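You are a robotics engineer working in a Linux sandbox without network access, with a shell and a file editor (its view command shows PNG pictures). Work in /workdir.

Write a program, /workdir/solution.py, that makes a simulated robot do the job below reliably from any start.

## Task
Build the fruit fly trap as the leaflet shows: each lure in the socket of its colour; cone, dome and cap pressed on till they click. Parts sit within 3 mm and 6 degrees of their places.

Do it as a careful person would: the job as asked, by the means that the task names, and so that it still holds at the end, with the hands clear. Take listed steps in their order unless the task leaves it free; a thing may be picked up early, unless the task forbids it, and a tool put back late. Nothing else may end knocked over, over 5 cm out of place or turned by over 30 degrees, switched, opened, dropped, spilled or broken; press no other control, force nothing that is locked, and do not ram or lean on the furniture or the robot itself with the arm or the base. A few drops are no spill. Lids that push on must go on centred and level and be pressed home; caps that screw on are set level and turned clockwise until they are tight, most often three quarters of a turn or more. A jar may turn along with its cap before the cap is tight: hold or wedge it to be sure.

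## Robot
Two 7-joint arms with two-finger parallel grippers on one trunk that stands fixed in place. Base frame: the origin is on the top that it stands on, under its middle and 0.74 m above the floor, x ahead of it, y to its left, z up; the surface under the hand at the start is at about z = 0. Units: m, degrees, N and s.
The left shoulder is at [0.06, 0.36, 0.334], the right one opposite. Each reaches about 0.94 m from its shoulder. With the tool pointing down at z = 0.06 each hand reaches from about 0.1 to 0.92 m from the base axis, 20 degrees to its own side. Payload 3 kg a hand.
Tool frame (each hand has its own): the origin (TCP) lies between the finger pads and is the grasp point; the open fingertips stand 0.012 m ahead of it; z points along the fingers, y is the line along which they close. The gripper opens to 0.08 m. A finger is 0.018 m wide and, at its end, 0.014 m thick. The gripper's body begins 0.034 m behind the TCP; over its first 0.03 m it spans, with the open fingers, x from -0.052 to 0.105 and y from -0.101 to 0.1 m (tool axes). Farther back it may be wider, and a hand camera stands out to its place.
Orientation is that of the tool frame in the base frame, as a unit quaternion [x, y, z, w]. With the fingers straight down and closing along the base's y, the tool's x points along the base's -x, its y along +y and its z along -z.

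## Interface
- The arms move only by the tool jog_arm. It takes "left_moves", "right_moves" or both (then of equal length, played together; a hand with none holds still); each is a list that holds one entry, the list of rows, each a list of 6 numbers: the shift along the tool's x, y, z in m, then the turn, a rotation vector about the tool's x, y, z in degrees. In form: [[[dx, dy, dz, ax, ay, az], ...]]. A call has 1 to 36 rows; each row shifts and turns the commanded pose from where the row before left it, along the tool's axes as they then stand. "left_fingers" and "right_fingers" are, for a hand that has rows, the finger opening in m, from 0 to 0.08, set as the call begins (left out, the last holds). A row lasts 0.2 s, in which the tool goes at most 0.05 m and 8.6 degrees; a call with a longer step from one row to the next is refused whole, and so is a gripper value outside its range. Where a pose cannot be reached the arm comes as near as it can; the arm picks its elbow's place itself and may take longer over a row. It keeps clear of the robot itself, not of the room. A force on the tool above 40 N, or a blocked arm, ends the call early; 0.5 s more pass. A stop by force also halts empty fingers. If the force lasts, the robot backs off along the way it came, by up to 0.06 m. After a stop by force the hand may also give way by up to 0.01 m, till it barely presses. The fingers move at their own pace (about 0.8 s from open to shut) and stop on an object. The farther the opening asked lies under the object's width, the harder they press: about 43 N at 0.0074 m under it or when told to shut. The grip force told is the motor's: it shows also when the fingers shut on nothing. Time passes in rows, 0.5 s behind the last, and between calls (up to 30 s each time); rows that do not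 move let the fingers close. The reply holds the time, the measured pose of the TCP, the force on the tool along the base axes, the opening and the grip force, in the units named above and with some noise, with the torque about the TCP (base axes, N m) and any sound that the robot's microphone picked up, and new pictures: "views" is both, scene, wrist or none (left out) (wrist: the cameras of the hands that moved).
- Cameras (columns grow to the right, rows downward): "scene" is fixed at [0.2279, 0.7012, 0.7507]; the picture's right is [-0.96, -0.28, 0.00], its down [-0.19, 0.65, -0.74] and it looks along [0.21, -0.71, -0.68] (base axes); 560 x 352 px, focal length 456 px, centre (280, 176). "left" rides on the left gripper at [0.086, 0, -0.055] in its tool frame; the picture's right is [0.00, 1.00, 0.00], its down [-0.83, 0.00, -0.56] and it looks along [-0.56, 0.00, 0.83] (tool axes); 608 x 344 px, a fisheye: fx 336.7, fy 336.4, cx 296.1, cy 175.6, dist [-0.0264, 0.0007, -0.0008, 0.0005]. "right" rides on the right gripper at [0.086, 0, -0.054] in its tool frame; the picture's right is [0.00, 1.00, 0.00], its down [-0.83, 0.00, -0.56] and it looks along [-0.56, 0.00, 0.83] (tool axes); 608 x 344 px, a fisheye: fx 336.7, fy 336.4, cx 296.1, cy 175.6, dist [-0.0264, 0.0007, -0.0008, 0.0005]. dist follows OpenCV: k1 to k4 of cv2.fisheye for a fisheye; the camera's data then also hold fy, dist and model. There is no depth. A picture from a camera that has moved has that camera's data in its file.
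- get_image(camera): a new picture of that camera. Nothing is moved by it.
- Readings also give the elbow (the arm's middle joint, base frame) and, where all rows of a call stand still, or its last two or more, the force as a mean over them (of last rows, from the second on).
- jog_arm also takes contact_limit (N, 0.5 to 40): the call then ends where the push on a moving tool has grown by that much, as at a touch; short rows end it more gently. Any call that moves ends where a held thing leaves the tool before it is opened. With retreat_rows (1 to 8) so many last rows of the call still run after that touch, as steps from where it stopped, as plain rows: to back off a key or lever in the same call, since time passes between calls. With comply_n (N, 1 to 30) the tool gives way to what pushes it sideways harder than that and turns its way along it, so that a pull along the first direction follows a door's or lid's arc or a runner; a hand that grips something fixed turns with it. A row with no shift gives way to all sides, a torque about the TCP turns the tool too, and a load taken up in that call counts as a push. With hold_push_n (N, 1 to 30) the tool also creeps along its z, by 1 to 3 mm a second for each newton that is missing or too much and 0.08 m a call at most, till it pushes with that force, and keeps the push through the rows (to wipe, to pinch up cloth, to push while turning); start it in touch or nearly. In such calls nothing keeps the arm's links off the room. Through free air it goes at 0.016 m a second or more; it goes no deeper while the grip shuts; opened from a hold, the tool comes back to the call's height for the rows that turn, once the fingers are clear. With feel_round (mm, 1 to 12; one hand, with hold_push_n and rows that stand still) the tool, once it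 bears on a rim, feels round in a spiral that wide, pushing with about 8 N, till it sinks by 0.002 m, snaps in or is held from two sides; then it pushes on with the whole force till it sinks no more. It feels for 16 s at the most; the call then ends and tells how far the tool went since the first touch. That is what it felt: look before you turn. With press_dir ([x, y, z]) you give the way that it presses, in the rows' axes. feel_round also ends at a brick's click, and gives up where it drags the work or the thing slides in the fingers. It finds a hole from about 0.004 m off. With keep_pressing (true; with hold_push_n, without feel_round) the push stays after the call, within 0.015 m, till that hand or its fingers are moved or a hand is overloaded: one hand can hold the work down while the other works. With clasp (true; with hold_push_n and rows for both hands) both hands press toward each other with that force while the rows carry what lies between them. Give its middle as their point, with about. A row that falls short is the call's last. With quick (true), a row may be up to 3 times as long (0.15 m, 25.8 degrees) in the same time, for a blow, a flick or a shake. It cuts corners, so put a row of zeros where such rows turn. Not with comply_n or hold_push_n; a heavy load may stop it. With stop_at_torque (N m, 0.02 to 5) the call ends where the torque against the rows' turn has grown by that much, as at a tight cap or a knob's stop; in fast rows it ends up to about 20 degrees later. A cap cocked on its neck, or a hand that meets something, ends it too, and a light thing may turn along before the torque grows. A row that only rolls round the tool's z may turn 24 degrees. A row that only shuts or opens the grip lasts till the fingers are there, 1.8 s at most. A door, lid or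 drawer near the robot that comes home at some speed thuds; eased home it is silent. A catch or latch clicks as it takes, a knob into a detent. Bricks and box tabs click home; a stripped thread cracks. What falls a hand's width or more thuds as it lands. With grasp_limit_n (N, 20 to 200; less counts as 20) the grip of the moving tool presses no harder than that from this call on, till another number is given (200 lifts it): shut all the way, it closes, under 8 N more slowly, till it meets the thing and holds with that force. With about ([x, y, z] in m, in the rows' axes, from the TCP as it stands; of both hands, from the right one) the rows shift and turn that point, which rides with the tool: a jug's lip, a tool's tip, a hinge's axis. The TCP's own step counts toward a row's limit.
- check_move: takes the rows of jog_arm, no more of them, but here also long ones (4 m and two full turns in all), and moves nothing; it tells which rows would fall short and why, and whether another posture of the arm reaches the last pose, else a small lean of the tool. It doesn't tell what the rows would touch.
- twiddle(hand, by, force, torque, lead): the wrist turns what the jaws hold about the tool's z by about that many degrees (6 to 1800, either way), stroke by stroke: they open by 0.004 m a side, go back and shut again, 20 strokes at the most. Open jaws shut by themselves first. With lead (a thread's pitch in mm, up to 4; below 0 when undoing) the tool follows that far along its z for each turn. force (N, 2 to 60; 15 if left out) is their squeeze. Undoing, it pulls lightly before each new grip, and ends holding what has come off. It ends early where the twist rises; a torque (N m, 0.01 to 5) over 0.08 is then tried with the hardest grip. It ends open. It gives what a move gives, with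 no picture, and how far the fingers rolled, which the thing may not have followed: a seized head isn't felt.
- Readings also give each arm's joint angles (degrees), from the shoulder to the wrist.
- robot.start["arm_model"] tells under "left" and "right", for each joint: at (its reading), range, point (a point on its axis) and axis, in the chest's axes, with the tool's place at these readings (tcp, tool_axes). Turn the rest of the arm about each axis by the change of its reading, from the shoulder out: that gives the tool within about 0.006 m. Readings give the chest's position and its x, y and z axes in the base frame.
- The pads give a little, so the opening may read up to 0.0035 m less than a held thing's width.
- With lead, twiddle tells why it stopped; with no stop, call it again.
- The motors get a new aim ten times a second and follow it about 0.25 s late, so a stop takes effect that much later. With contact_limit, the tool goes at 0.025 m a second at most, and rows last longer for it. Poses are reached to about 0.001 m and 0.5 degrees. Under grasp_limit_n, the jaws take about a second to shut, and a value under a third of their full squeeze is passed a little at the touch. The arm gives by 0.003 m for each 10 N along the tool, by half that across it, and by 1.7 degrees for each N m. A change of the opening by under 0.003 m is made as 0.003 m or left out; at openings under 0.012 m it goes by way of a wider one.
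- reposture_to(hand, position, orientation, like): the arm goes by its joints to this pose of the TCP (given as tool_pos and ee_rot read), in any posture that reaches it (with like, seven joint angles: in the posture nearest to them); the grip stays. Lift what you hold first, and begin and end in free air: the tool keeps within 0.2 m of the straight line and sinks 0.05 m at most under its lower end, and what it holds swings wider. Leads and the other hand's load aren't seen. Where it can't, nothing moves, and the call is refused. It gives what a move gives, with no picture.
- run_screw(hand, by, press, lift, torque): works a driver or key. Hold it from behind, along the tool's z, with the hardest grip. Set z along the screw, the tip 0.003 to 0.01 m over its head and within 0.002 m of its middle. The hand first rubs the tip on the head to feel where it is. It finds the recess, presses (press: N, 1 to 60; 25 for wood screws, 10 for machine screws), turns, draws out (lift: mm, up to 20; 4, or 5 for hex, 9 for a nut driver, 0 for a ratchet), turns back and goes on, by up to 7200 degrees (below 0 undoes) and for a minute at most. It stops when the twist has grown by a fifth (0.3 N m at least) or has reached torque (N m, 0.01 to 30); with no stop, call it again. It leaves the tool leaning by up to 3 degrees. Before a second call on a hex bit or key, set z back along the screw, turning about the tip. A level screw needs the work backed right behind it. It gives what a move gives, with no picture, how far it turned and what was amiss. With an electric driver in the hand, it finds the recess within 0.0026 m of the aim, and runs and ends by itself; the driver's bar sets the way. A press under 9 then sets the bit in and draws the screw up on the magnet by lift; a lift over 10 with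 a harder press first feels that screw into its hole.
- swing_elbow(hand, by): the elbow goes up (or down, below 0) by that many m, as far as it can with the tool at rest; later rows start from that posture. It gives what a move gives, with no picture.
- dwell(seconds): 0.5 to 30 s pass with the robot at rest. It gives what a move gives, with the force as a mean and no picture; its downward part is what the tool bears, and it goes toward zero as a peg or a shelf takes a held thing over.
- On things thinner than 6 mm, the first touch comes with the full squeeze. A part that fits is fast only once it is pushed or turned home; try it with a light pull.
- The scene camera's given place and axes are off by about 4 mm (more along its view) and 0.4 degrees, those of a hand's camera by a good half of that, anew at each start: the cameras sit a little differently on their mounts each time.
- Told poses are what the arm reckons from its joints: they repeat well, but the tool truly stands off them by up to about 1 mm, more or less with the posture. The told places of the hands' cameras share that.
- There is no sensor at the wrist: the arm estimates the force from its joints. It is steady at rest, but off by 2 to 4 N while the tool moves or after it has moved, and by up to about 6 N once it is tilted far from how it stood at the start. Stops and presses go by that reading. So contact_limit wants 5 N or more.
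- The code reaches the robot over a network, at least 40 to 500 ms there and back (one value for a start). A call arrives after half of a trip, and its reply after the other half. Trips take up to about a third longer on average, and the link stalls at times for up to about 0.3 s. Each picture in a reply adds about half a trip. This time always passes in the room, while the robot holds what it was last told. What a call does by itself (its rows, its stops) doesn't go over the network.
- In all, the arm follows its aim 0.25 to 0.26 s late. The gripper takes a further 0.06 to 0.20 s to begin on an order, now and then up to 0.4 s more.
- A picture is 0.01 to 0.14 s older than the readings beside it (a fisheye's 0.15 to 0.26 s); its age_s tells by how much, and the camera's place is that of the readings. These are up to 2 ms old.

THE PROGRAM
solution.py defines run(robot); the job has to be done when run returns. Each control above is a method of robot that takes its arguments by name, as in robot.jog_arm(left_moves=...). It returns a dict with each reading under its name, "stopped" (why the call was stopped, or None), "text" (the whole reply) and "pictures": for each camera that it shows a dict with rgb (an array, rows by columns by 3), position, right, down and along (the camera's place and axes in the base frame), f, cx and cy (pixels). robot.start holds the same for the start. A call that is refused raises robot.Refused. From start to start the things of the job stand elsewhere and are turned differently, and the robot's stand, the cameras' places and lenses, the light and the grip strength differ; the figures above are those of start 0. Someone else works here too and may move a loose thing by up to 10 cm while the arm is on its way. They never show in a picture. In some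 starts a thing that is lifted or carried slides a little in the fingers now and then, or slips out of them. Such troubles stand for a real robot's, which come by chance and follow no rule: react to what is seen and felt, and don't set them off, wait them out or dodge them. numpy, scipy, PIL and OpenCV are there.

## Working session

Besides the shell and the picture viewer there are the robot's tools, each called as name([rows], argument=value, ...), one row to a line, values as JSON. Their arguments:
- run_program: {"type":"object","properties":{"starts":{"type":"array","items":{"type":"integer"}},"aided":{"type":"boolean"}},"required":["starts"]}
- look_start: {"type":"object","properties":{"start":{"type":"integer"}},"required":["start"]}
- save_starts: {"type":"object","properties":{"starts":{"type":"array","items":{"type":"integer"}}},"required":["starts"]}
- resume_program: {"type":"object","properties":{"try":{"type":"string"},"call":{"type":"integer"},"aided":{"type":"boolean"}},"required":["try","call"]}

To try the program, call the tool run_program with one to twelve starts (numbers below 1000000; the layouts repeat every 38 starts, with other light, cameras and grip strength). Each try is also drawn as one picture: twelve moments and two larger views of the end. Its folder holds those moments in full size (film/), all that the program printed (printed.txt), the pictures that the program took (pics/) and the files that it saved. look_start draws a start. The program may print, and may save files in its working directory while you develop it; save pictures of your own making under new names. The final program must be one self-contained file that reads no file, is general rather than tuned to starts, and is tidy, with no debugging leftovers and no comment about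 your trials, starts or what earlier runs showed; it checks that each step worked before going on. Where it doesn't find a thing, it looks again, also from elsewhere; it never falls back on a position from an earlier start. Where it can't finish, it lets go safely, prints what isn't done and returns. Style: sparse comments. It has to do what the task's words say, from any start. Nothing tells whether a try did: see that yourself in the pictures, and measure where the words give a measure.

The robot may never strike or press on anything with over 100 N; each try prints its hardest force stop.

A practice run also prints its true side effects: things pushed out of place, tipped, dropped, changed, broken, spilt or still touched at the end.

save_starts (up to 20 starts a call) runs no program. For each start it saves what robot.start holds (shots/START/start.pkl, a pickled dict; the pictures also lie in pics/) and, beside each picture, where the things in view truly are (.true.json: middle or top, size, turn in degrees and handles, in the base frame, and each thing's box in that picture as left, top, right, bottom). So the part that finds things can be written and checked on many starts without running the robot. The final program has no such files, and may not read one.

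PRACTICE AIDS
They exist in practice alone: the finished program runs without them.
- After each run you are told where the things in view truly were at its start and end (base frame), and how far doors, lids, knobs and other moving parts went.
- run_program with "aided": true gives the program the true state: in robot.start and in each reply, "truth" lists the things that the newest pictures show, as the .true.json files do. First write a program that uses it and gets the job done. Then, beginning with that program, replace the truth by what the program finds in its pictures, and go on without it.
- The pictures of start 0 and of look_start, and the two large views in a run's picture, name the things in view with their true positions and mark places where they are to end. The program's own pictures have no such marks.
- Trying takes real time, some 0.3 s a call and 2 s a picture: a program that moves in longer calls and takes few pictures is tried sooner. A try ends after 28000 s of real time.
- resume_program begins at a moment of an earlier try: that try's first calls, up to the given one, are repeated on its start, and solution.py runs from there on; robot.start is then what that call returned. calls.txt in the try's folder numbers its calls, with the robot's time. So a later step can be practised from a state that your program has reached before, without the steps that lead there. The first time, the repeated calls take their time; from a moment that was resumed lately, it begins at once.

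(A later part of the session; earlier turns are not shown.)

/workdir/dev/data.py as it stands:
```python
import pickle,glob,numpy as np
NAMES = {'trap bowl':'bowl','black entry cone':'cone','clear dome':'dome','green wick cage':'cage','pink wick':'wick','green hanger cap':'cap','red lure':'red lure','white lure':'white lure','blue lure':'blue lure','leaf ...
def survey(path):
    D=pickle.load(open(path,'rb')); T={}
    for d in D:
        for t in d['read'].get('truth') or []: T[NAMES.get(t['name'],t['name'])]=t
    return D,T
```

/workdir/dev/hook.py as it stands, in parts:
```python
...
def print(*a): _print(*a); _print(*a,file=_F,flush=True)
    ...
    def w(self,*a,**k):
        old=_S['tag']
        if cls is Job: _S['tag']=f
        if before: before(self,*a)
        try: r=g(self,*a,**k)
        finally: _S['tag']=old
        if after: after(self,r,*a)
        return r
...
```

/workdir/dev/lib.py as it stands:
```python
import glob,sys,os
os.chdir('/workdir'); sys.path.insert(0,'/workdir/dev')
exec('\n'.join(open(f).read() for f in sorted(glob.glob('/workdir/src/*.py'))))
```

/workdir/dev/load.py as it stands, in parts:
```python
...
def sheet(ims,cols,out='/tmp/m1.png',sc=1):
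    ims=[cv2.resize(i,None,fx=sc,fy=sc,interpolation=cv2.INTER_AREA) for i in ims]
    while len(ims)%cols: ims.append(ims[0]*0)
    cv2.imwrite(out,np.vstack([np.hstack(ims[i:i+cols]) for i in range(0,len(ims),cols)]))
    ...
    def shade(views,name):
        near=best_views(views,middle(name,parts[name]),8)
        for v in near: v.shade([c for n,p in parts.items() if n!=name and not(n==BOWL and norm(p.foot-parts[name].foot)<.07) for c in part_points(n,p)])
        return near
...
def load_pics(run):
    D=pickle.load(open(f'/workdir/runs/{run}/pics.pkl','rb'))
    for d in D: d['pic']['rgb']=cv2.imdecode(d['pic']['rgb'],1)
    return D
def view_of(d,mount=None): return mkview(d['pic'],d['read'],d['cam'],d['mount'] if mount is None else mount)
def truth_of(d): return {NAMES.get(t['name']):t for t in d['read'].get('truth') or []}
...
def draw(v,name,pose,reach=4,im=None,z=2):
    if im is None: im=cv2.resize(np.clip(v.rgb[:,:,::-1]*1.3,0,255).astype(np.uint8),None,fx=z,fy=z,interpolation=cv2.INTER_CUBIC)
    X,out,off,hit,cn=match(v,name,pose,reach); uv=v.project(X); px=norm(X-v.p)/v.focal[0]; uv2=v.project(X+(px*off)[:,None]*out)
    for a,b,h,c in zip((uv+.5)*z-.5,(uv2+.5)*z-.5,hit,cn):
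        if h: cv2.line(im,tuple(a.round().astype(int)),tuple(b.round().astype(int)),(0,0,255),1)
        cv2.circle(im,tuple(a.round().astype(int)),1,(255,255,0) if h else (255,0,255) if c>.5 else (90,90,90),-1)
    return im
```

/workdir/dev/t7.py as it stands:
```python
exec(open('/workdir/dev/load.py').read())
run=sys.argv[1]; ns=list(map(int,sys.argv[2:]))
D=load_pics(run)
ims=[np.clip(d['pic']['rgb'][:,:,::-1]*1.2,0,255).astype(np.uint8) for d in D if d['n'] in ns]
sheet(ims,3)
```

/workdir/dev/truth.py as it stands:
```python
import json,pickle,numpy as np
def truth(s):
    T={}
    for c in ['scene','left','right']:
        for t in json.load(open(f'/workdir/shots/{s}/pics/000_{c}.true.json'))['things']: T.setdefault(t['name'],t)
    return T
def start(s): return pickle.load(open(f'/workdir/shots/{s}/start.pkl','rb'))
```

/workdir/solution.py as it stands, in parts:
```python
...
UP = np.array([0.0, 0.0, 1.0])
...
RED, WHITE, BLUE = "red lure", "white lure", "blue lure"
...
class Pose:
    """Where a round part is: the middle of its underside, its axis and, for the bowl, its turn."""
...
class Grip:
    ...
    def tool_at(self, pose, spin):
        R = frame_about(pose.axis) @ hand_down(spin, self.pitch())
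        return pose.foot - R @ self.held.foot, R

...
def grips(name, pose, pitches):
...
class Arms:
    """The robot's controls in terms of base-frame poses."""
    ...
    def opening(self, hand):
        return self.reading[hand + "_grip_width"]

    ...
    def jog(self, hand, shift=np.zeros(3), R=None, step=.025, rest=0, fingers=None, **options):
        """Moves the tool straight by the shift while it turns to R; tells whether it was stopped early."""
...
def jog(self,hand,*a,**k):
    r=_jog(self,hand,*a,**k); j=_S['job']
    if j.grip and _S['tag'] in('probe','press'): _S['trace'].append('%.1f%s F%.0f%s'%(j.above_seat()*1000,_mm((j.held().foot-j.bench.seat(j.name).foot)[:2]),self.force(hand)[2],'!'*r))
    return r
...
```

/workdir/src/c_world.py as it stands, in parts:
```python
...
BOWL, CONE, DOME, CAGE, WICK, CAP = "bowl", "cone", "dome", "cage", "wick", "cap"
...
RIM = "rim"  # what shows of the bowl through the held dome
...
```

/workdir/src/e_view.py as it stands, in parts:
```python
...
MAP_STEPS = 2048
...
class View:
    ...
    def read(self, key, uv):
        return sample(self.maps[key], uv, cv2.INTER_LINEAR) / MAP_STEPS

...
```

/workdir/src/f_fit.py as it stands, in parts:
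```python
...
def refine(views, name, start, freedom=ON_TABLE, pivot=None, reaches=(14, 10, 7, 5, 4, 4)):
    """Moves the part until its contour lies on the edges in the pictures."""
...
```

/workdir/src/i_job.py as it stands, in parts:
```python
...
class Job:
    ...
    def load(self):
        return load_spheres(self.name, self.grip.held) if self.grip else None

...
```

```bash
cd /workdir && ls runs/017_start9; sed -n 148,172p runs/017_start9/calls.txt | cut -c1-260; echo; head -40 runs/017_start10/log.txt | cut -c1-200; sed -n 167,178p runs/017_start10/calls.txt | cut -c1-260
```

```text
calls.txt
film
film.png
log.txt
pics
pics.pkl
printed.txt
solution.py
148 293.1 s jog_arm
149 294.4 s jog_arm
150 298.6 s reposture_to
151 300.3 s jog_arm
152 300.8 s check_move
153 302.1 s jog_arm
154 304.5 s jog_arm
155 306.7 s jog_arm
156 308.1 s jog_arm
157 309.7 s jog_arm
158 312.3 s reposture_to
159 313.5 s jog_arm
160 317.5 s reposture_to
161 318.7 s jog_arm
162 320.9 s reposture_to
163 322.7 s jog_arm
164 323.3 s check_move
165 324.8 s jog_arm
166 327.2 s jog_arm
167 329.6 s jog_arm
168 330.9 s jog_arm
169 333.2 s jog_arm
170 335.0 s jog_arm
171 336.1 s reposture_to
172 337.4 s jog_arm

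[32 69] survey {'left': [1.3, 1.1, -2.6, 3.0, -0.7, -2.7], 'right': [0.9, 0.6, 0.1, 0.3, 0.1, 2.9]} boxes 14 missing [] dome err [-2.1, -3.8, 0.0] tilt 0/0.0
[32 69] === pick cone right pitch 0 cost 0.2
[35 88]   confirm cone True 0.83 [0.3711 0.2181 0.    ] err [1.1, -1.9, 0.0] tilt 0/0.0
[44 102]   held w 37.3 err [-0.0, -2.0, -0.0] tilt 0/0.3 | seen 0.40 d [-0.2, 0.4, -0.0] 0.4 err [-0.2, -1.5, -0.0] tilt 0/0.5
[44 102]   confirm bowl True 0.86 [0.2998 0.0742 0.    ] err [0.8, -1.8, 0.0] tilt 0/0.0 yaw -0.3
[51 113]      probe False 21.3[-0.2,-0.1] F-0 16.8[-0.3,-0.2] F-1 13.6[0.1,0.3] F-1 8.0[0.3,1.1] F-0! 21.1[-0.3,-0.1] F-1
[55 118]   held w 37.0 err [-2.3, -1.0, -0.0] tilt 9/0.4 | seen 0.41 d [0.2, -0.2, -0.0] 0.1 err [-2.1, -1.2, -0.1] tilt 9/0.5
[55 118]   confirm bowl True 0.83 [0.2992 0.0744 0.    ] err [0.2, -1.6, 0.0] tilt 0/0.0 yaw -0.3
[61 128]      probe True 20.4[0.2,-0.0] F-0 17.7[0.1,-0.0] F-2 13.6[-0.0,-0.2] F-1 3.2[-0.2,0.0] F5
[69 139]      press True 3.0[0.0,0.5] F10 2.4[0.1,0.3] F11 1.0[0.0,0.8] F12 0.0[0.2,0.8] F13 -0.3[0.5,1.1] F16 -0.3[0.6,1.1] F19 -1.0[0.5,1.3] F21 -1.0[0.4,0.7] F5
[72 144]   confirm bowl True 0.86 [0.3004 0.0751 0.    ] err [0.4, -0.9, 0.0] tilt 0/0.0 yaw -0.1
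[72 144]   done cone [([0.3, 0.076, 0.049], 0, [0.034, 0.064]), ([0.3, 0.076, 0.024], 0, [0.0, 0.048])]
[72 144] === pick red lure right pitch 0 cost 1.9
[74 149]   confirm red lure True 0.87 [0.1736 0.1745 0.    ] err [-0.4, -0.5, 0.0] tilt 0/0.0
[82 162]   held w 16.2 err [-0.4, 0.0, -0.1] tilt 1/0.9 | seen 0.87 d [0.3, 0.6, -0.0] 0.5 err [-0.1, 0.4, -0.1] tilt 1/1.2
[82 162]   confirm bowl True 0.84 [0.3001 0.076  0.    ] err [0.1, -0.0, 0.0] tilt 0/0.0 yaw 0.1
[88 174]      probe True 31.4[0.5,-0.9] F1 27.0[-0.0,0.0] F1 23.9[-0.1,-0.3] F1 -0.1[0.4,0.1] F1
[89 176]      press True 1.0[0.2,-0.2] F-0
[92 180]   confirm bowl True 0.78 [0.2999 0.0757 0.    ] err [-0.1, -0.3, 0.0] tilt 0/0.0 yaw 0.1
[92 180]   done red lure [([0.286, 0.113, 0.036], 0, [0.004, 0.068]), ([0.3, 0.076, 0.024], 0, [0.0, 0.048])]
[92 180] === pick white lure right pitch 0 cost 0.3
[95 187]   confirm white lure True 0.82 [0.3458 0.3725 0.    ] err [0.8, 0.5, 0.0] tilt 0/0.0
[104 205]   held w 16.2 err [0.5, 1.0, -0.4] tilt 1/0.6 | seen 0.70 d [-0.5, -0.6, 0.1] 0.8 err [0.2, 0.8, -0.3] tilt 1/1.1
[104 205]   confirm bowl True 0.81 [0.3002 0.0763 0.    ] err [0.2, 0.3, 0.0] tilt 0/0.0 yaw -0.4
[110 217]      probe True 30.7[0.1,0.5] F1 26.8[0.2,0.4] F1 24.0[-0.6,-0.4] F0 0.5[0.1,0.4] F-0
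[111 218]      press True 0.5[0.1,0.4] F-0
[114 223]   confirm bowl True 0.90 [0.3003 0.0764 0.    ] err [0.3, 0.4, 0.0] tilt 0/0.0 yaw -0.5
[114 223]   done white lure [([0.275, 0.045, 0.036], 0, [0.004, 0.068]), ([0.3, 0.076, 0.024], 0, [0.0, 0.048])]
[114 223] === pick blue lure right pitch 0 cost 0.2
[116 227]   confirm blue lure True 0.91 [0.4187 0.0805 0.    ] err [-0.3, -0.5, 0.0] tilt 0/0.0
[125 242]   held w 16.2 err [-0.2, -0.3, -0.4] tilt 0/0.1 | seen 0.71 d [0.5, -1.0, 0.0] 0.7 err [0.0, -1.1, -0.4] tilt 0/0.7
[125 242]   confirm bowl True 0.84 [0.3005 0.0749 0.    ] err [0.5, -1.1, 0.0] tilt 0/0.0 yaw -0.4
[131 253]      probe True 30.6[-0.6,0.8] F0 26.9[-0.0,-0.2] F1 24.1[0.2,0.0] F1 0.1[-0.3,0.4] F2
[132 255]      press True 0.1[-0.3,0.3] F0
[135 259]   confirm bowl True 0.82 [0.3004 0.075  0.    ] err [0.4, -1.0, 0.0] tilt 0/0.0 yaw -0.5
[135 259]   done blue lure [([0.34, 0.07, 0.036], 0, [0.004, 0.068]), ([0.3, 0.076, 0.024], 0, [0.0, 0.048])]
[135 259] === pick dome left pitch 0 cost 0.2
[140 270]   confirm dome True 0.83 [ 0.3158 -0.1209  0.    ] err [0.8, -1.9, 0.0] tilt 0/0.0
[149 285]   held w 47.3 err [1.6, 0.7, 0.2] tilt 0/0.6 | seen 0.42 d [-0.7, 0.4, -0.0] 0.4 err [1.2, 1.0, 0.2] tilt 0/0.9
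[149 285]    seek bowl 1 0.00 [0. 0. 0.] [0. 0. 1.] err [-300.0, -76.0, 0.0] tilt 0/0.0 yaw -21.0
167 330.2 s reposture_to
168 332.1 s reposture_to
169 333.9 s jog_arm
170 334.5 s check_move
171 335.7 s jog_arm
172 338.1 s jog_arm
173 340.3 s jog_arm
174 341.5 s jog_arm
175 343.4 s jog_arm
176 346.1 s reposture_to
177 347.3 s jog_arm
178 350.9 s reposture_to
```

```bash
cd /workdir && python - <<'E'
exec(open('/workdir/dev/load.py').read())
for run,lo,hi in (('017_start9',150,176),('017_start10',139,236)):
    for d in load_pics(run):
        if lo<=d['n']<=hi:
            t=truth_of(d).get(DOME); h=d['cam']
            print(run,d['n'],d['tag'],'t %.0f'%d['read']['time'],'w',d['read'][h+'_grip_width'],'F',d['read'][h+'_finger_force'],d['read'][h+'_tool_pos'],t and (t['centre'],t['tilt']))
E
python dev/t7.py 017_start10 149 153 155 214 217 225 229 231 239 241 243 208
```

```text
017_start9 151 pick t 300 w 0.0686 F 0.1 [0.4352, -0.0763, 0.1697] ([0.436, -0.076, 0.054], 0)
017_start9 156 pick t 308 w 0.0471 F 36.0 [0.4374, -0.0752, 0.1002] ([0.436, -0.076, 0.054], 0)
017_start9 159 search t 314 w 0.0 F 27.0 [0.4366, -0.0754, 0.2696] ([0.443, -0.068, 0.054], 0)
017_start9 161 search t 319 w 0.0 F 26.3 [0.4369, -0.0758, 0.2703] ([0.443, -0.068, 0.054], 0)
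017_start9 163 pick t 323 w 0.0686 F 0.1 [0.4441, -0.0676, 0.1703] ([0.443, -0.068, 0.054], 0)
017_start9 168 pick t 331 w 0.0 F 27.8 [0.4451, -0.0685, 0.1003] ([0.507, -0.022, 0.054], 0)
017_start9 172 pick t 337 w 0.0693 F 0.0 [0.4447, -0.0675, 0.1701] ([0.507, -0.022, 0.054], 0)
017_start9 174 pick t 342 w 0.0693 F 0.1 [0.5081, -0.0218, 0.1699] ([0.507, -0.022, 0.054], 0)
017_start10 140 pick t 270 w 0.0691 F 0.1 [0.3127, -0.1232, 0.1702] ([0.315, -0.119, 0.054], 0)
017_start10 145 pick t 278 w 0.0478 F 29.9 [0.3161, -0.1217, 0.1003] ([0.315, -0.119, 0.054], 0)
017_start10 149 aim t 285 w 0.0473 F 28.2 [0.3019, 0.0745, 0.1995] ([0.299, 0.074, 0.153], 0)
017_start10 151 search t 290 w 0.0473 F 28.2 [0.3, 0.0749, 0.2703] ([0.3, 0.082, 0.224], 12)
017_start10 153 search t 294 w 0.0473 F 28.1 [0.3001, 0.0751, 0.2699] ([0.307, 0.075, 0.224], 12)
017_start10 155 search t 298 w 0.0464 F 26.2 [0.3005, 0.0748, 0.2701] ([0.3, 0.069, 0.218], 10)
017_start10 157 search t 303 w 0.0464 F 26.3 [0.3003, 0.075, 0.2703] ([0.295, 0.075, 0.218], 10)
017_start10 159 search t 311 w 0.0464 F 26.0 [0.3001, 0.16, 0.3396] ([0.301, 0.163, 0.287], 8)
017_start10 163 search t 319 w 0.0 F 23.1 [0.2996, 0.5502, 0.2701] ([0.288, 0.552, 0.054], 0)
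017_start10 165 search t 324 w 0.0 F 23.7 [0.2994, 0.5499, 0.2699] ([0.288, 0.552, 0.054], 0)
017_start10 169 pick t 334 w 0.0686 F 0.1 [0.288, 0.5515, 0.17] ([0.288, 0.552, 0.054], 0)
017_start10 174 pick t 342 w 0.0467 F 29.7 [0.2898, 0.5537, 0.1004] ([0.288, 0.553, 0.054], 0)
017_start10 177 search t 347 w 0.0 F 23.8 [0.29, 0.5498, 0.2702] ([0.291, 0.553, 0.054], 0)
017_start10 179 search t 352 w 0.0 F 23.2 [0.2898, 0.5502, 0.2704] ([0.291, 0.553, 0.054], 0)
017_start10 182 search t 360 w 0.0 F 23.4 [0.2899, 0.5497, 0.2701] ([0.291, 0.553, 0.054], 0)
017_start10 184 search t 365 w 0.0 F 23.0 [0.29, 0.5501, 0.2702] ([0.291, 0.553, 0.054], 0)
017_start10 186 search t 372 w 0.0 F 23.4 [0.3005, 0.1601, 0.34] ([0.291, 0.553, 0.054], 0)
017_start10 188 search t 380 w 0.0 F 23.7 [0.3002, 0.5599, 0.3396] ([0.291, 0.553, 0.054], 0)
017_start10 190 search t 383 w 0.0 F 23.1 [0.3698, 0.3601, 0.3401] ([0.291, 0.553, 0.054], 0)
017_start10 192 search t 386 w 0.0 F 23.4 [0.3197, 0.0602, 0.3397] ([0.291, 0.553, 0.054], 0)
017_start10 194 search t 393 w 0.0 F 23.5 [0.3601, 0.1002, 0.3399] ([0.291, 0.553, 0.054], 0)
017_start10 196 search t 397 w 0.0 F 23.5 [0.4002, 0.3601, 0.3396] ([0.291, 0.553, 0.054], 0)
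017_start10 198 search t 400 w 0.0 F 22.9 [0.34, 0.5604, 0.3396] ([0.291, 0.553, 0.054], 0)
017_start10 202 pick t 411 w 0.0691 F 0.1 [0.29, 0.5538, 0.17] ([0.291, 0.553, 0.054], 0)
017_start10 207 pick t 419 w 0.0473 F 29.8 [0.2932, 0.5543, 0.0997] ([0.291, 0.553, 0.054], 0)
017_start10 214 aim t 435 w 0.0467 F 28.6 [0.3001, 0.075, 0.1988] ([0.299, 0.072, 0.148], 6)
017_start10 217 aim t 440 w 0.0464 F 27.8 [0.3007, 0.0753, 0.2038] ([0.3, 0.076, 0.147], 2)
017_start10 219 search t 447 w 0.0464 F 27.2 [0.301, 0.0755, 0.2698] ([0.301, 0.09, 0.215], 17)
017_start10 221 search t 455 w 0.0464 F 27.9 [0.3011, 0.0755, 0.2696] ([0.316, 0.076, 0.215], 17)
017_start10 223 search t 460 w 0.0464 F 27.7 [0.301, 0.0755, 0.2699] ([0.301, 0.061, 0.215], 17)
017_start10 225 aim t 464 w 0.0464 F 27.8 [0.3, 0.0751, 0.2089] ([0.3, 0.075, 0.152], 2)
017_start10 227 search t 471 w 0.0464 F 27.9 [0.3004, 0.0749, 0.2695] ([0.3, 0.09, 0.215], 17)
017_start10 229 search t 479 w 0.0464 F 28.1 [0.3, 0.0757, 0.2703] ([0.314, 0.076, 0.215], 17)
017_start10 231 search t 484 w 0.0464 F 27.7 [0.3002, 0.0755, 0.2701] ([0.3, 0.061, 0.215], 17)
017_start10 233 search t 489 w 0.0464 F 27.7 [0.3004, 0.0749, 0.2697] ([0.286, 0.075, 0.215], 17)
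```

View /tmp/m1.png

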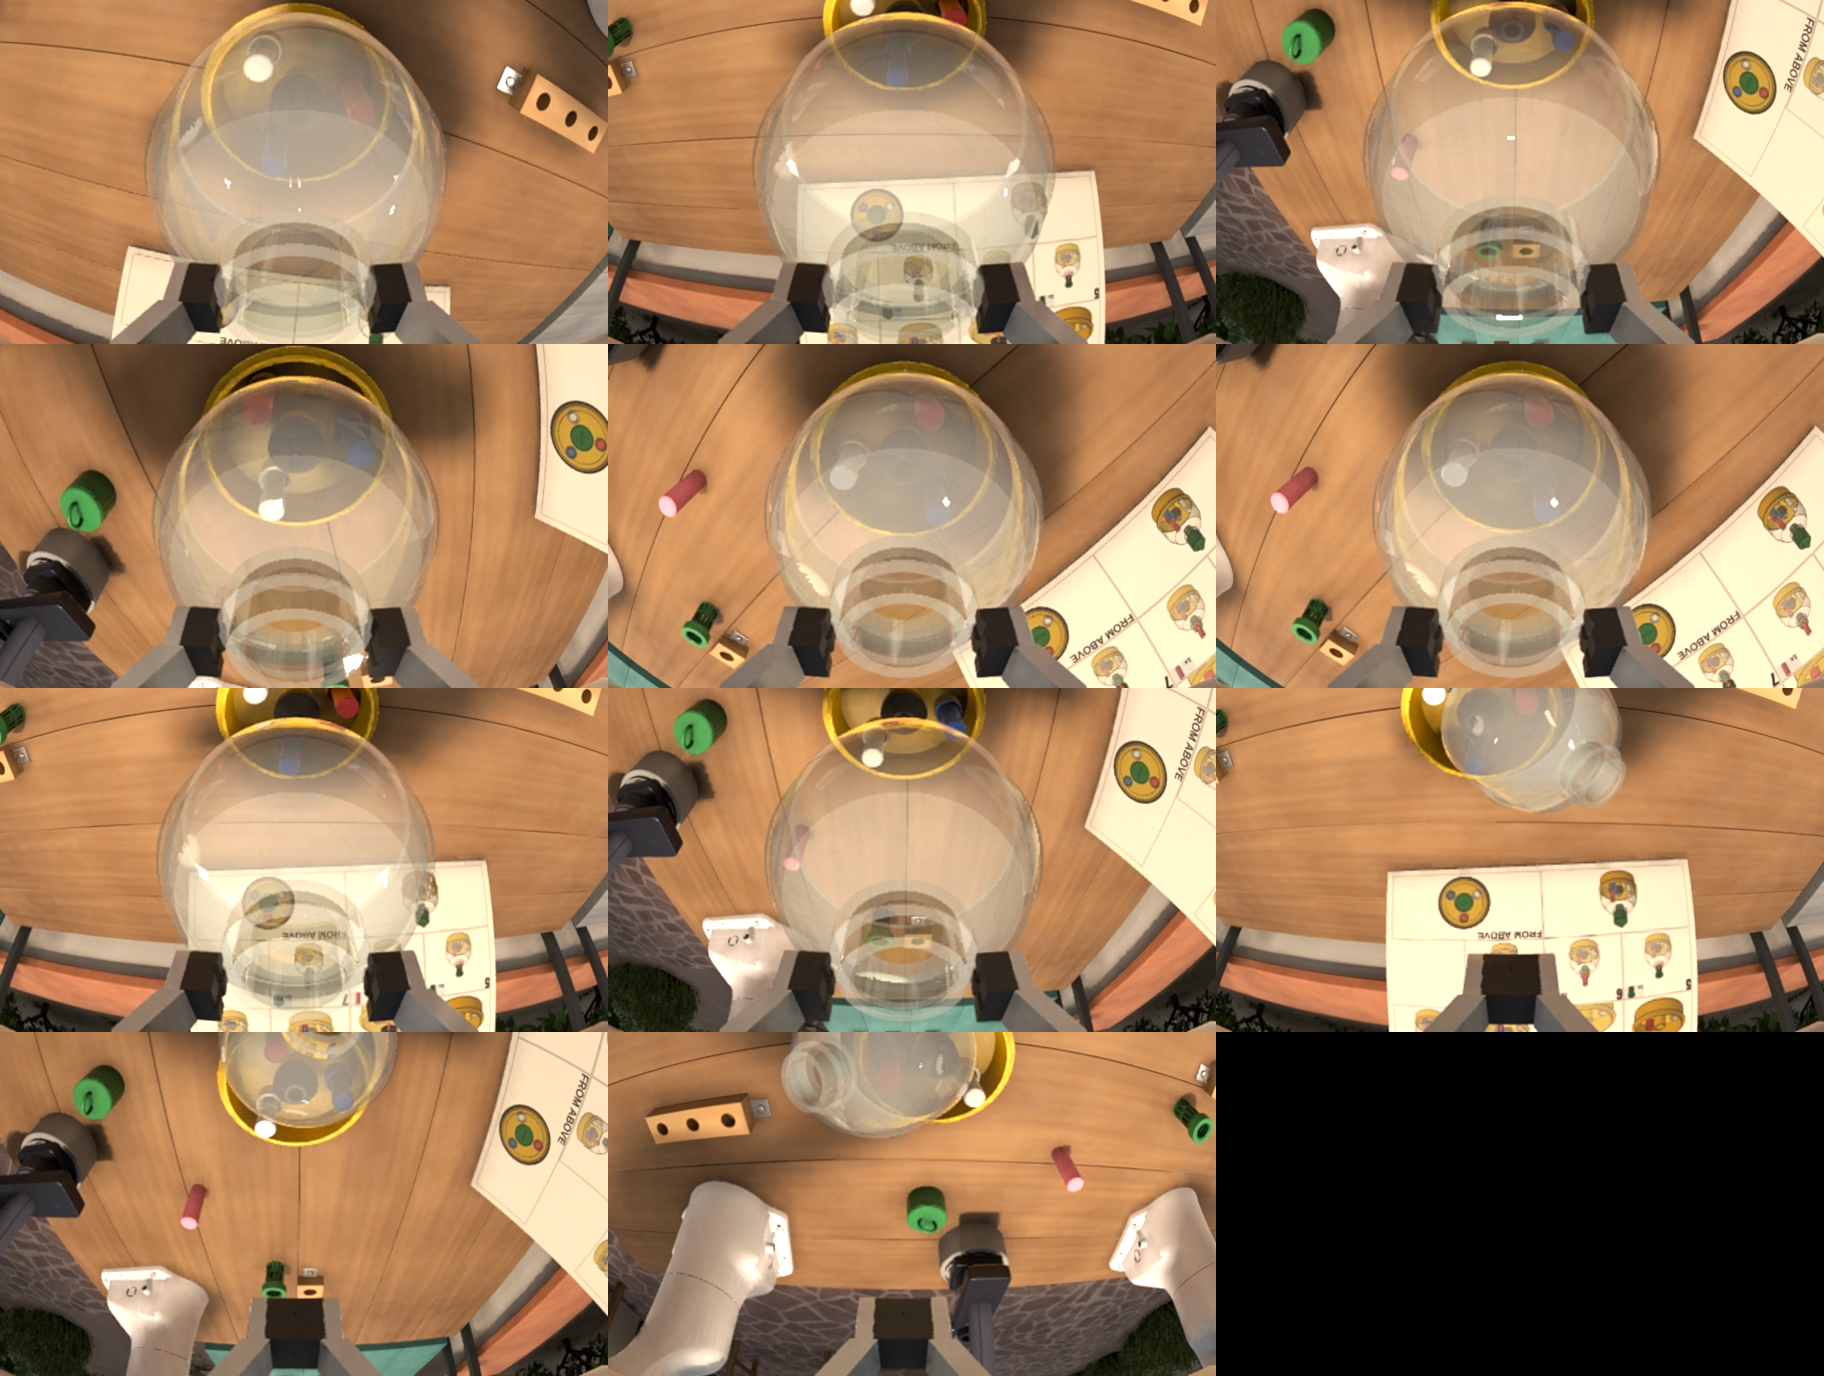

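```bash
cd /workdir && cat dev/exp8.py; cat > dev/exp9.py <<'E'

def run(robot):
    arms=Arms(robot); hand='right'
    pose=Pose(np.array([.168,.317,0]))
    def chk(*poses):
        poses=[arms.pose(hand),*poses]
        rows=[[*(p-start)@axes,*Rotation.from_matrix(axes.T@R).as_rotvec(degrees=True)] for (start,axes),(p,R) in zip(poses,poses[1:])]
        return robot.check_move(**{hand+'_moves':[np.array(rows).tolist()]})['text']
    print(arms.pose(hand), arms.opening(hand))
    for op in (.039,.026):
      arms.jog(hand,rest=3,fingers=op)
      for pitch in (-36,-48,-60,-72):
        g,=grips(RED,pose,[pitch])
        for spin in (150,160,170):
            p,R=g.tool_at(pose,spin)
            for back in (0,.006,.012):
                t=chk((p-.05*R[:,2],R),(p-back*R[:,2],R))
                print(op,pitch,spin,back,t[:330].replace('\n',' | '))
                if 'fall short' not in t:
                    print('    lift',chk((p-.05*R[:,2],R),(p-back*R[:,2],R),(p-back*R[:,2]+.06*UP,R))[:300]); break
E
cat src/*.py dev/exp9.py > solution.py
```

```text
import pickle
def run(robot):
    job=Job(robot); arms=job.arms; job.bench.boxes=[]; rng=np.random.default_rng(1); out=[]
    for hand in HANDS: arms.jog(hand, max(0,.4-arms.pose(hand)[0][2])*UP, step=.04)
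    job.travel(PARKED,'left'); job.hand='right'
    def rows_to(poses):
        p,R=arms.pose('right'); rows=[]
        for p2,R2 in poses:
            rows.append(list((p2-p)@R)+list(np.degrees(Rotation.from_matrix(R.T@R2).as_rotvec()))); p,R=p2,R2
        return rows
    for base,stand,angs,n in (((.06,.36),(.3,.15,.25),(-110,10),170),((.06,-.36),(.33,-.36,.25),(-100,100),130),((0,0),(.3,0,.25),(-70,70),70)):
      for yaw0 in (0,90,-90):
        job.view_from(np.array(stand),hand_down(yaw0,0)); arms.jog('right',rest=4,fingers=.04)
        for i in range(n//3):
            a=np.radians(rng.uniform(*angs)); d=np.array([np.cos(a),np.sin(a),0]); R=hand_down(yaw0+rng.uniform(-45,45),rng.choice([0,0,rng.uniform(-50,50)]))
            z=rng.choice([.02,.06,rng.uniform(.05,.3)])
            X=carried(HAND_BODY,np.zeros((1,3)),R[None])[0]
            r=max(.07,(-(X@d)+HAND_BODY[:,3]).max()+rng.uniform(.06,.125))
            p=np.array([*base,z])+r*d
            try: t=robot.check_move(right_moves=[rows_to([(p+.08*d,R),(p,R)])])['text']
            except robot.Refused as e: t='REF '+str(e)
            out.append((base,p,R,t,arms.posture('right')))
    pickle.dump(out,open('probe.pkl','wb'))
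```

resume_program(try="017_start1", call=61, aided=true)

```text
start 1: the program ran to its end; ended at 165 s after 68 calls; force stops 0; side effects: none; picture: runs/018_start1/film.png
truly, at the start (base frame, m): trap bowl middle [0.361, 0.201, 0.024], turned -63.0 degrees; red lure middle [0.168, 0.317, 0.032], turned -38.0 degrees; white lure middle [0.167, 0.611, 0.032], turned 163.0 degrees; blue lure middle [0.434, 0.476, 0.032], turned 9.0 degrees; green wick cage middle [0.305, -0.157, 0.027], turned -112.0 degrees; pink wick middle [0.431, -0.019, 0.03], turned 86.0 degrees; black entry cone middle [0.225, 0.322, 0.015], turned -131.0 degrees; clear dome middle [0.169, -0.023, 0.054], turned -124.0 degrees; green hanger cap middle [0.349, 0.372, 0.028], turned -129.0 degrees; leaflet middle [0.647, 0.444, 0.133], turned -84.0 degrees
truly, at the end (base frame, m): trap bowl middle [0.362, 0.202, 0.024], turned -63.0 degrees; red lure middle [0.168, 0.317, 0.032], turned -38.0 degrees; white lure middle [0.167, 0.611, 0.032], turned 163.0 degrees; blue lure middle [0.434, 0.476, 0.032], turned 9.0 degrees; green wick cage middle [0.305, -0.157, 0.027], turned -112.0 degrees; pink wick middle [0.431, -0.019, 0.03], turned 86.0 degrees; black entry cone middle [0.362, 0.202, 0.049], turned -131.0 degrees; clear dome middle [0.169, -0.023, 0.054], turned -124.0 degrees; green hanger cap middle [0.349, 0.372, 0.028], turned -129.0 degrees; leaflet middle [0.647, 0.444, 0.133], turned -84.0 degrees
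f the arm reaches the last pose)
0.026 -48 150 0 right hand would fall short: row 2 (row 2: the arm would meet the robot's body; short by 0.006 m and 0.0 degrees; no clear posture reaches the last pose from here)
0.026 -48 150 0.006 every row is in reach
    lift every row is in reach
0.026 -48 160 0 every row is in reach
    lift right hand would fall short: row 3 (row 3: the arm would meet the robot's body; short by 0.055 m and 0.0 degrees; no clear posture reaches the last pose from here)
0.026 -48 170 0 right hand would fall short: row 2 (row 2: the arm would meet the robot's body; short by 0.006 m and 0.0 degrees; no clear posture reaches the last pose from here)
0.026 -48 170 0.006 every row is in reach
    lift every row is in reach
0.026 -60 150 0 right hand would fall short: row 2 (row 2: the arm would meet the robot's body; short by 0.005 m and 0.0 degrees; no clear posture reaches the last pose from here)
0.026 -60 150 0.006 every row is in reach
    lift every row is in reach
0.026 -60 160 0 every row is in reach
    lift right hand would fall short: row 3 (row 3: the arm would meet the robot's body; short by 0.053 m and 0.0 degrees; no clear posture reaches the last pose from here; it does with the tool turned by [10.0, 28.0, 0.0] degrees about the base axes)
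0.026 -60 170 0 right hand would fall short: row 2 (row 2: the arm would meet the robot's body; short by 0.005 m and 0.0 degrees; no clear posture reaches the last pose from here)
0.026 -60 170 0.006 every row is in reach
    lift every row is in reach
0.026 -72 150 0 right hand would fall short: row 2 (row 2: the arm would meet the robot's body; short by 0.004 m and 0.0 degrees; no clear posture reaches the last pose from here; it does with the tool turned by [2.0, 11.0, 10.0] degrees about the base axes)
0.026 -72 150 0.006 every row is in reach
    lift every row is in reach
0.026 -72 160 0 every row is in reach
    lift right hand would fall short: row 3 (row 3: the arm would meet the robot's body; short by 0.055 m and 0.0 degrees; no clear posture reaches the last pose from here; it does with the tool turned by [5.0, 14.0, 0.0] degrees about the base axes)
0.026 -72 170 0 right hand would fall short: row 2 (row 2: the arm would meet the robot's body; short by 0.004 m and 0.0 degrees; no clear posture reaches the last pose from here; it does with the tool turned by [5.0, 10.0, -10.0] degrees about the base axes)
0.026 -72 170 0.006 every row is in reach
    lift every row is in reach
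```

```bash
cd /workdir && cut -c1-150 runs/018_start1/printed.txt | sed 's/right hand would fall short//; s/the arm would meet the robot.s body/body/' | head -60
```

```text
(array([0.2186, 0.3043, 0.1097]), array([[ 0.64658027, -0.26081768, -0.71687383],
       [-0.17381849, -0.96538742,  0.19445891],
       [-0.7427793 , -0.00112737, -0.66953539]])) 0.039
0.039 -36 150 0 : row 2 (row 2: body; short by 0.009 m and 0.0 degrees; no clear posture rea
0.039 -36 150 0.006 every row is in reach
    lift : row 3 (row 3: body; short by 0.05 m and 0.0 degrees; no clear posture reaches the
0.039 -36 160 0 : row 2 (row 2: body; short by 0.006 m and 0.0 degrees; no clear posture rea
0.039 -36 160 0.006 every row is in reach
    lift every row is in reach
0.039 -36 170 0 : row 2 (row 2: body; short by 0.009 m and 0.0 degrees; no clear posture rea
0.039 -36 170 0.006 every row is in reach
    lift : row 3 (row 3: body; short by 0.05 m and 0.0 degrees; another posture of the arm r
0.039 -48 150 0 : row 2 (row 2: body; short by 0.006 m and 0.0 degrees; no clear posture rea
0.039 -48 150 0.006 every row is in reach
    lift every row is in reach
0.039 -48 160 0 every row is in reach
    lift : row 3 (row 3: body; short by 0.047 m and 0.0 degrees; no clear posture reaches th
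0.039 -48 170 0 : row 2 (row 2: body; short by 0.006 m and 0.0 degrees; no clear posture rea
0.039 -48 170 0.006 every row is in reach
    lift every row is in reach
0.039 -60 150 0 : row 2 (row 2: body; short by 0.005 m and 0.0 degrees; no clear posture rea
0.039 -60 150 0.006 every row is in reach
    lift every row is in reach
0.039 -60 160 0 every row is in reach
    lift : row 3 (row 3: body; short by 0.045 m and 0.0 degrees; no clear posture reaches th
0.039 -60 170 0 : row 2 (row 2: body; short by 0.005 m and 0.0 degrees; no clear posture rea
0.039 -60 170 0.006 every row is in reach
    lift every row is in reach
0.039 -72 150 0 : row 2 (row 2: body; short by 0.004 m and 0.0 degrees; no clear posture rea
0.039 -72 150 0.006 every row is in reach
    lift every row is in reach
0.039 -72 160 0 every row is in reach
    lift every row is in reach
0.039 -72 170 0 : row 2 (row 2: body; short by 0.004 m and 0.0 degrees; no clear posture rea
0.039 -72 170 0.006 every row is in reach
    lift every row is in reach
0.026 -36 150 0 : row 2 (row 2: body; short by 0.009 m and 0.0 degrees; no clear posture rea
0.026 -36 150 0.006 every row is in reach
    lift : row 3 (row 3: body; short by 0.05 m and 0.0 degrees; another posture of the arm r
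0.026 -36 160 0 : row 2 (row 2: body; short by 0.006 m and 0.0 degrees; no clear posture rea
0.026 -36 160 0.006 every row is in reach
    lift every row is in reach
0.026 -36 170 0 : row 2 (row 2: body; short by 0.009 m and 0.0 degrees; no clear posture rea
0.026 -36 170 0.006 every row is in reach
    lift : row 3 (row 3: body; short by 0.05 m and 0.0 degrees; another posture of the arm r
0.026 -48 150 0 : row 2 (row 2: body; short by 0.006 m and 0.0 degrees; no clear posture rea
0.026 -48 150 0.006 every row is in reach
    lift every row is in reach
0.026 -48 160 0 every row is in reach
    lift : row 3 (row 3: body; short by 0.055 m and 0.0 degrees; no clear posture reaches th
0.026 -48 170 0 : row 2 (row 2: body; short by 0.006 m and 0.0 degrees; no clear posture rea
0.026 -48 170 0.006 every row is in reach
    lift every row is in reach
0.026 -60 150 0 : row 2 (row 2: body; short by 0.005 m and 0.0 degrees; no clear posture rea
0.026 -60 150 0.006 every row is in reach
    lift every row is in reach
0.026 -60 160 0 every row is in reach
    lift : row 3 (row 3: body; short by 0.053 m and 0.0 degrees; no clear posture reaches th
0.026 -60 170 0 : row 2 (row 2: body; short by 0.005 m and 0.0 degrees; no clear posture rea
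0.026 -60 170 0.006 every row is in reach
```

```bash
cd /workdir && ls runs | tr '\n' ' '; cat > dev/t13.py <<'E'
exec(open('/workdir/dev/load.py').read())
import itertools
runs=[r for r in sorted(os.listdir('runs')) if r[:3]>='016' and os.path.exists(f'runs/{r}/pics.pkl')]
cases=[]
for run in runs:
    for d in load_pics(run):
        if d['tag']=='aim' and d['name']==DOME and d['held']: cases.append((run,d))
def chans(v):
    r,g,b=np.moveaxis(v.rgb,-1,0); s=(r+g+b)/3+10
    return {'gb':(g-b)/40,'mid':(g-(r+b)/2)/16,'mid2':(g-.42*r-.58*b)/18,'rel':(g-.45*r-.55*b)/s*8}
for run,d in cases:
    v=view_of(d); v.shade([]); t=truth_of(d)[BOWL]; out=[]
    for k,c in chans(v).items():
        v.maps[BOWL]=(np.clip(c,-15,15)*MAP_STEPS).astype(np.int16)
        f=refine([v],RIM,Pose(*d['loose'][BOWL])); w=Pose(*d['loose'][BOWL]); w=replace(w,foot=w.foot+[.03,.02,0]); f2=refine([v],RIM,w)
        out.append('%s %.2f/%.2f %s'%(k,f.score,f2.score,((f.pose.foot-t['centre'])[:2]*1000).round(1)))
    print(run,d['n'],' | '.join(out))
E
python dev/t13.py; grep -h "held w 1[4-6]" runs/01[67]*/log.txt | awk '{print $5}' | sort | uniq -c
```

```text
002_start1 004_start0 005_start0 006_start22 006_start24 006_start7 007_start7 008_start1 008_start15 008_start17 008_start18 008_start27 008_start3 008_start31 008_start34 008_start35 008_start4 008_start8 008_start9 009_start0 009_start1 009_start22 009_start7 010_start14 010_start29 010_start5 011_start0 011_start1 011_start12 011_start18 011_start2 011_start22 011_start24 011_start3 011_start4 011_start6 011_start8 011_start9 012_start1 013_start8 014_start8 015_start1 016_start0 016_start22 016_start24 016_start6 016_start7 016_start8 017_start1 017_start10 017_start11 017_start2 017_start3 017_start4 017_start5 017_start9 018_start1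 016_start0 135 gb 0.68/0.06 [ 0.  -0.7] | mid 0.64/0.02 [-0.2 -0.6] | mid2 0.70/0.05 [-0.1 -0.6] | rel 0.54/0.04 [-0.1 -0.5]
016_start22 143 gb 0.72/0.08 [-0.4 -0. ] | mid 0.67/0.02 [-0.5 -0.1] | mid2 0.73/0.01 [-0.5 -0.1] | rel 0.62/0.06 [-0.6 -0.1]
016_start24 145 gb 0.70/0.06 [0.3 0.2] | mid 0.71/0.07 [0.4 0.2] | mid2 0.77/0.04 [0.4 0.2] | rel 0.64/0.05 [0.4 0.2]
016_start6 177 gb 0.74/0.08 [0.6 0. ] | mid 0.70/0.03 [ 0.6 -0.1] | mid2 0.74/0.05 [ 0.6 -0.1] | rel 0.55/0.02 [ 0.6 -0.1]
016_start7 158 gb 0.73/0.00 [-0.7  0.3] | mid 0.67/0.01 [-1.   0.2] | mid2 0.72/0.03 [-0.9  0.3] | rel 0.44/0.00 [-0.8  0.2]
016_start8 161 gb 0.69/0.02 [-0.4 -1.4] | mid 0.61/0.02 [-0.3 -0.9] | mid2 0.66/0.02 [-0.4 -1.1] | rel 0.59/0.02 [-0.3 -0.8]
017_start10 149 gb 0.08/0.00 [1.2 0.1] | mid 0.08/0.00 [ 0.5 -0.2] | mid2 0.12/0.00 [ 0.4 -0.2] | rel 0.11/0.00 [0.3 0. ]
017_start10 214 gb 0.53/0.06 [ 0.9 -0.3] | mid 0.54/0.04 [ 1.2 -0.4] | mid2 0.58/0.04 [ 1.  -0.4] | rel 0.38/0.02 [ 0.7 -0.9]
017_start10 217 gb 0.21/0.03 [ 1.7 -0.9] | mid 0.12/0.04 [ 0.9 -0.1] | mid2 0.23/0.03 [ 0.9 -0.4] | rel 0.24/0.03 [ 1.1 -0. ]
017_start10 225 gb 0.24/0.05 [ 2.1 -0.4] | mid 0.12/0.01 [1.1 0.2] | mid2 0.27/0.05 [1.7 0. ] | rel 0.27/0.04 [1.4 0.4]
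017_start11 158 gb 0.66/0.06 [1.1 0.1] | mid 0.64/0.03 [1.  0.2] | mid2 0.68/0.05 [0.9 0.2] | rel 0.60/0.03 [0.9 0.2]
017_start2 129 gb 0.74/0.02 [-0.6 -0.7] | mid 0.62/0.02 [-1.1 -0.6] | mid2 0.71/0.01 [-0.9 -0.7] | rel 0.57/0.00 [-1.  -0.7]
017_start3 149 gb 0.69/0.03 [-0.2 -0.1] | mid 0.63/0.05 [-0.2 -0.3] | mid2 0.67/0.05 [-0.2 -0.3] | rel 0.44/0.05 [-0.3 -0.2]
017_start5 136 gb 0.53/0.03 [-0.5 -0.4] | mid 0.62/0.04 [-0.4 -0.4] | mid2 0.68/0.02 [-0.4 -0.4] | rel 0.63/0.04 [-0.4 -0.4]
017_start9 183 gb 0.70/0.03 [1.  0.3] | mid 0.70/0.01 [0.7 0.2] | mid2 0.75/0.02 [0.8 0.3] | rel 0.63/0.01 [0.8 0.3]
      1 15.7
      1 15.8
      8 15.9
      5 16.0
      9 16.1
     11 16.2
      9 16.3
      1 16.5
      1 16.6
      2 16.7
      3 16.8
```

save_starts(starts=[39,77,42,80])

```text
shots/39: start.pkl, pics/000_scene.true.json, pics/000_right.true.json, pics/000_left.true.json
shots/77: start.pkl, pics/000_scene.true.json, pics/000_right.true.json, pics/000_left.true.json
shots/42: start.pkl, pics/000_scene.true.json, pics/000_right.true.json, pics/000_left.true.json
shots/80: start.pkl, pics/000_scene.true.json, pics/000_right.true.json, pics/000_left.true.json
```

```bash
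cd /workdir && python - <<'E'
exec(open('/workdir/dev/load.py').read())
from truth import truth
for s in (1,39,77,4,42,80):
    T=truth(s); print(s,[(NAMES.get(n,n)[:4],t['centre'][:2]) for n,t in T.items()])
ims=[]
for d in load_pics('017_start10'):
    if d['n'] in (149,217):
        v=view_of(d); v.shade([]); P=Pose(*d['loose'][BOWL])
        ims.append(draw(v,RIM,P)[:500,250:950])
        r,g,b=np.moveaxis(v.rgb,-1,0); c=(g-.42*r-.58*b)*6+100
        ims.append(cv2.resize(np.repeat(np.clip(c,0,255).astype(np.uint8)[...,None],3,2),None,fx=2,fy=2)[:500,250:950])
sheet(ims,2)
E
```

```text
1 [('bowl', [0.361, 0.201]), ('red ', [0.168, 0.317]), ('whit', [0.167, 0.611]), ('blue', [0.434, 0.476]), ('cage', [0.305, -0.157]), ('wick', [0.431, -0.019]), ('cone', [0.225, 0.322]), ('dome', [0.169, -0.023]), ('cap', [0.349, 0.372]), ('leaf', [0.647, 0.444])]
39 [('bowl', [0.361, 0.201]), ('red ', [0.168, 0.317]), ('whit', [0.167, 0.611]), ('blue', [0.434, 0.476]), ('cage', [0.305, -0.157]), ('wick', [0.431, -0.019]), ('cone', [0.225, 0.322]), ('dome', [0.169, -0.023]), ('cap', [0.349, 0.372]), ('leaf', [0.647, 0.444])]
77 [('bowl', [0.361, 0.201]), ('red ', [0.168, 0.317]), ('whit', [0.167, 0.611]), ('blue', [0.434, 0.476]), ('cage', [0.305, -0.157]), ('wick', [0.431, -0.019]), ('cone', [0.225, 0.322]), ('dome', [0.169, -0.023]), ('cap', [0.349, 0.372]), ('leaf', [0.647, 0.444])]
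4 [('bowl', [0.533, -0.203]), ('red ', [0.176, 0.317]), ('whit', [0.36, 0.196]), ('blue', [0.501, 0.116]), ('cage', [0.219, 0.064]), ('wick', [0.316, -0.322]), ('cone', [0.214, 0.217]), ('dome', [0.133, -0.161]), ('cap', [0.396, -0.033]), ('leaf', [0.632, 0.179])]
42 [('bowl', [0.533, -0.203]), ('red ', [0.176, 0.316]), ('whit', [0.36, 0.196]), ('blue', [0.501, 0.115]), ('cage', [0.219, 0.063]), ('wick', [0.315, -0.322]), ('cone', [0.214, 0.217]), ('dome', [0.133, -0.161]), ('cap', [0.396, -0.033]), ('leaf', [0.632, 0.179])]
80 [('bowl', [0.533, -0.203]), ('red ', [0.176, 0.316]), ('whit', [0.36, 0.196]), ('blue', [0.501, 0.115]), ('cage', [0.219, 0.063]), ('wick', [0.315, -0.322]), ('cone', [0.214, 0.217]), ('dome', [0.133, -0.161]), ('cap', [0.396, -0.033]), ('leaf', [0.632, 0.179])]
```

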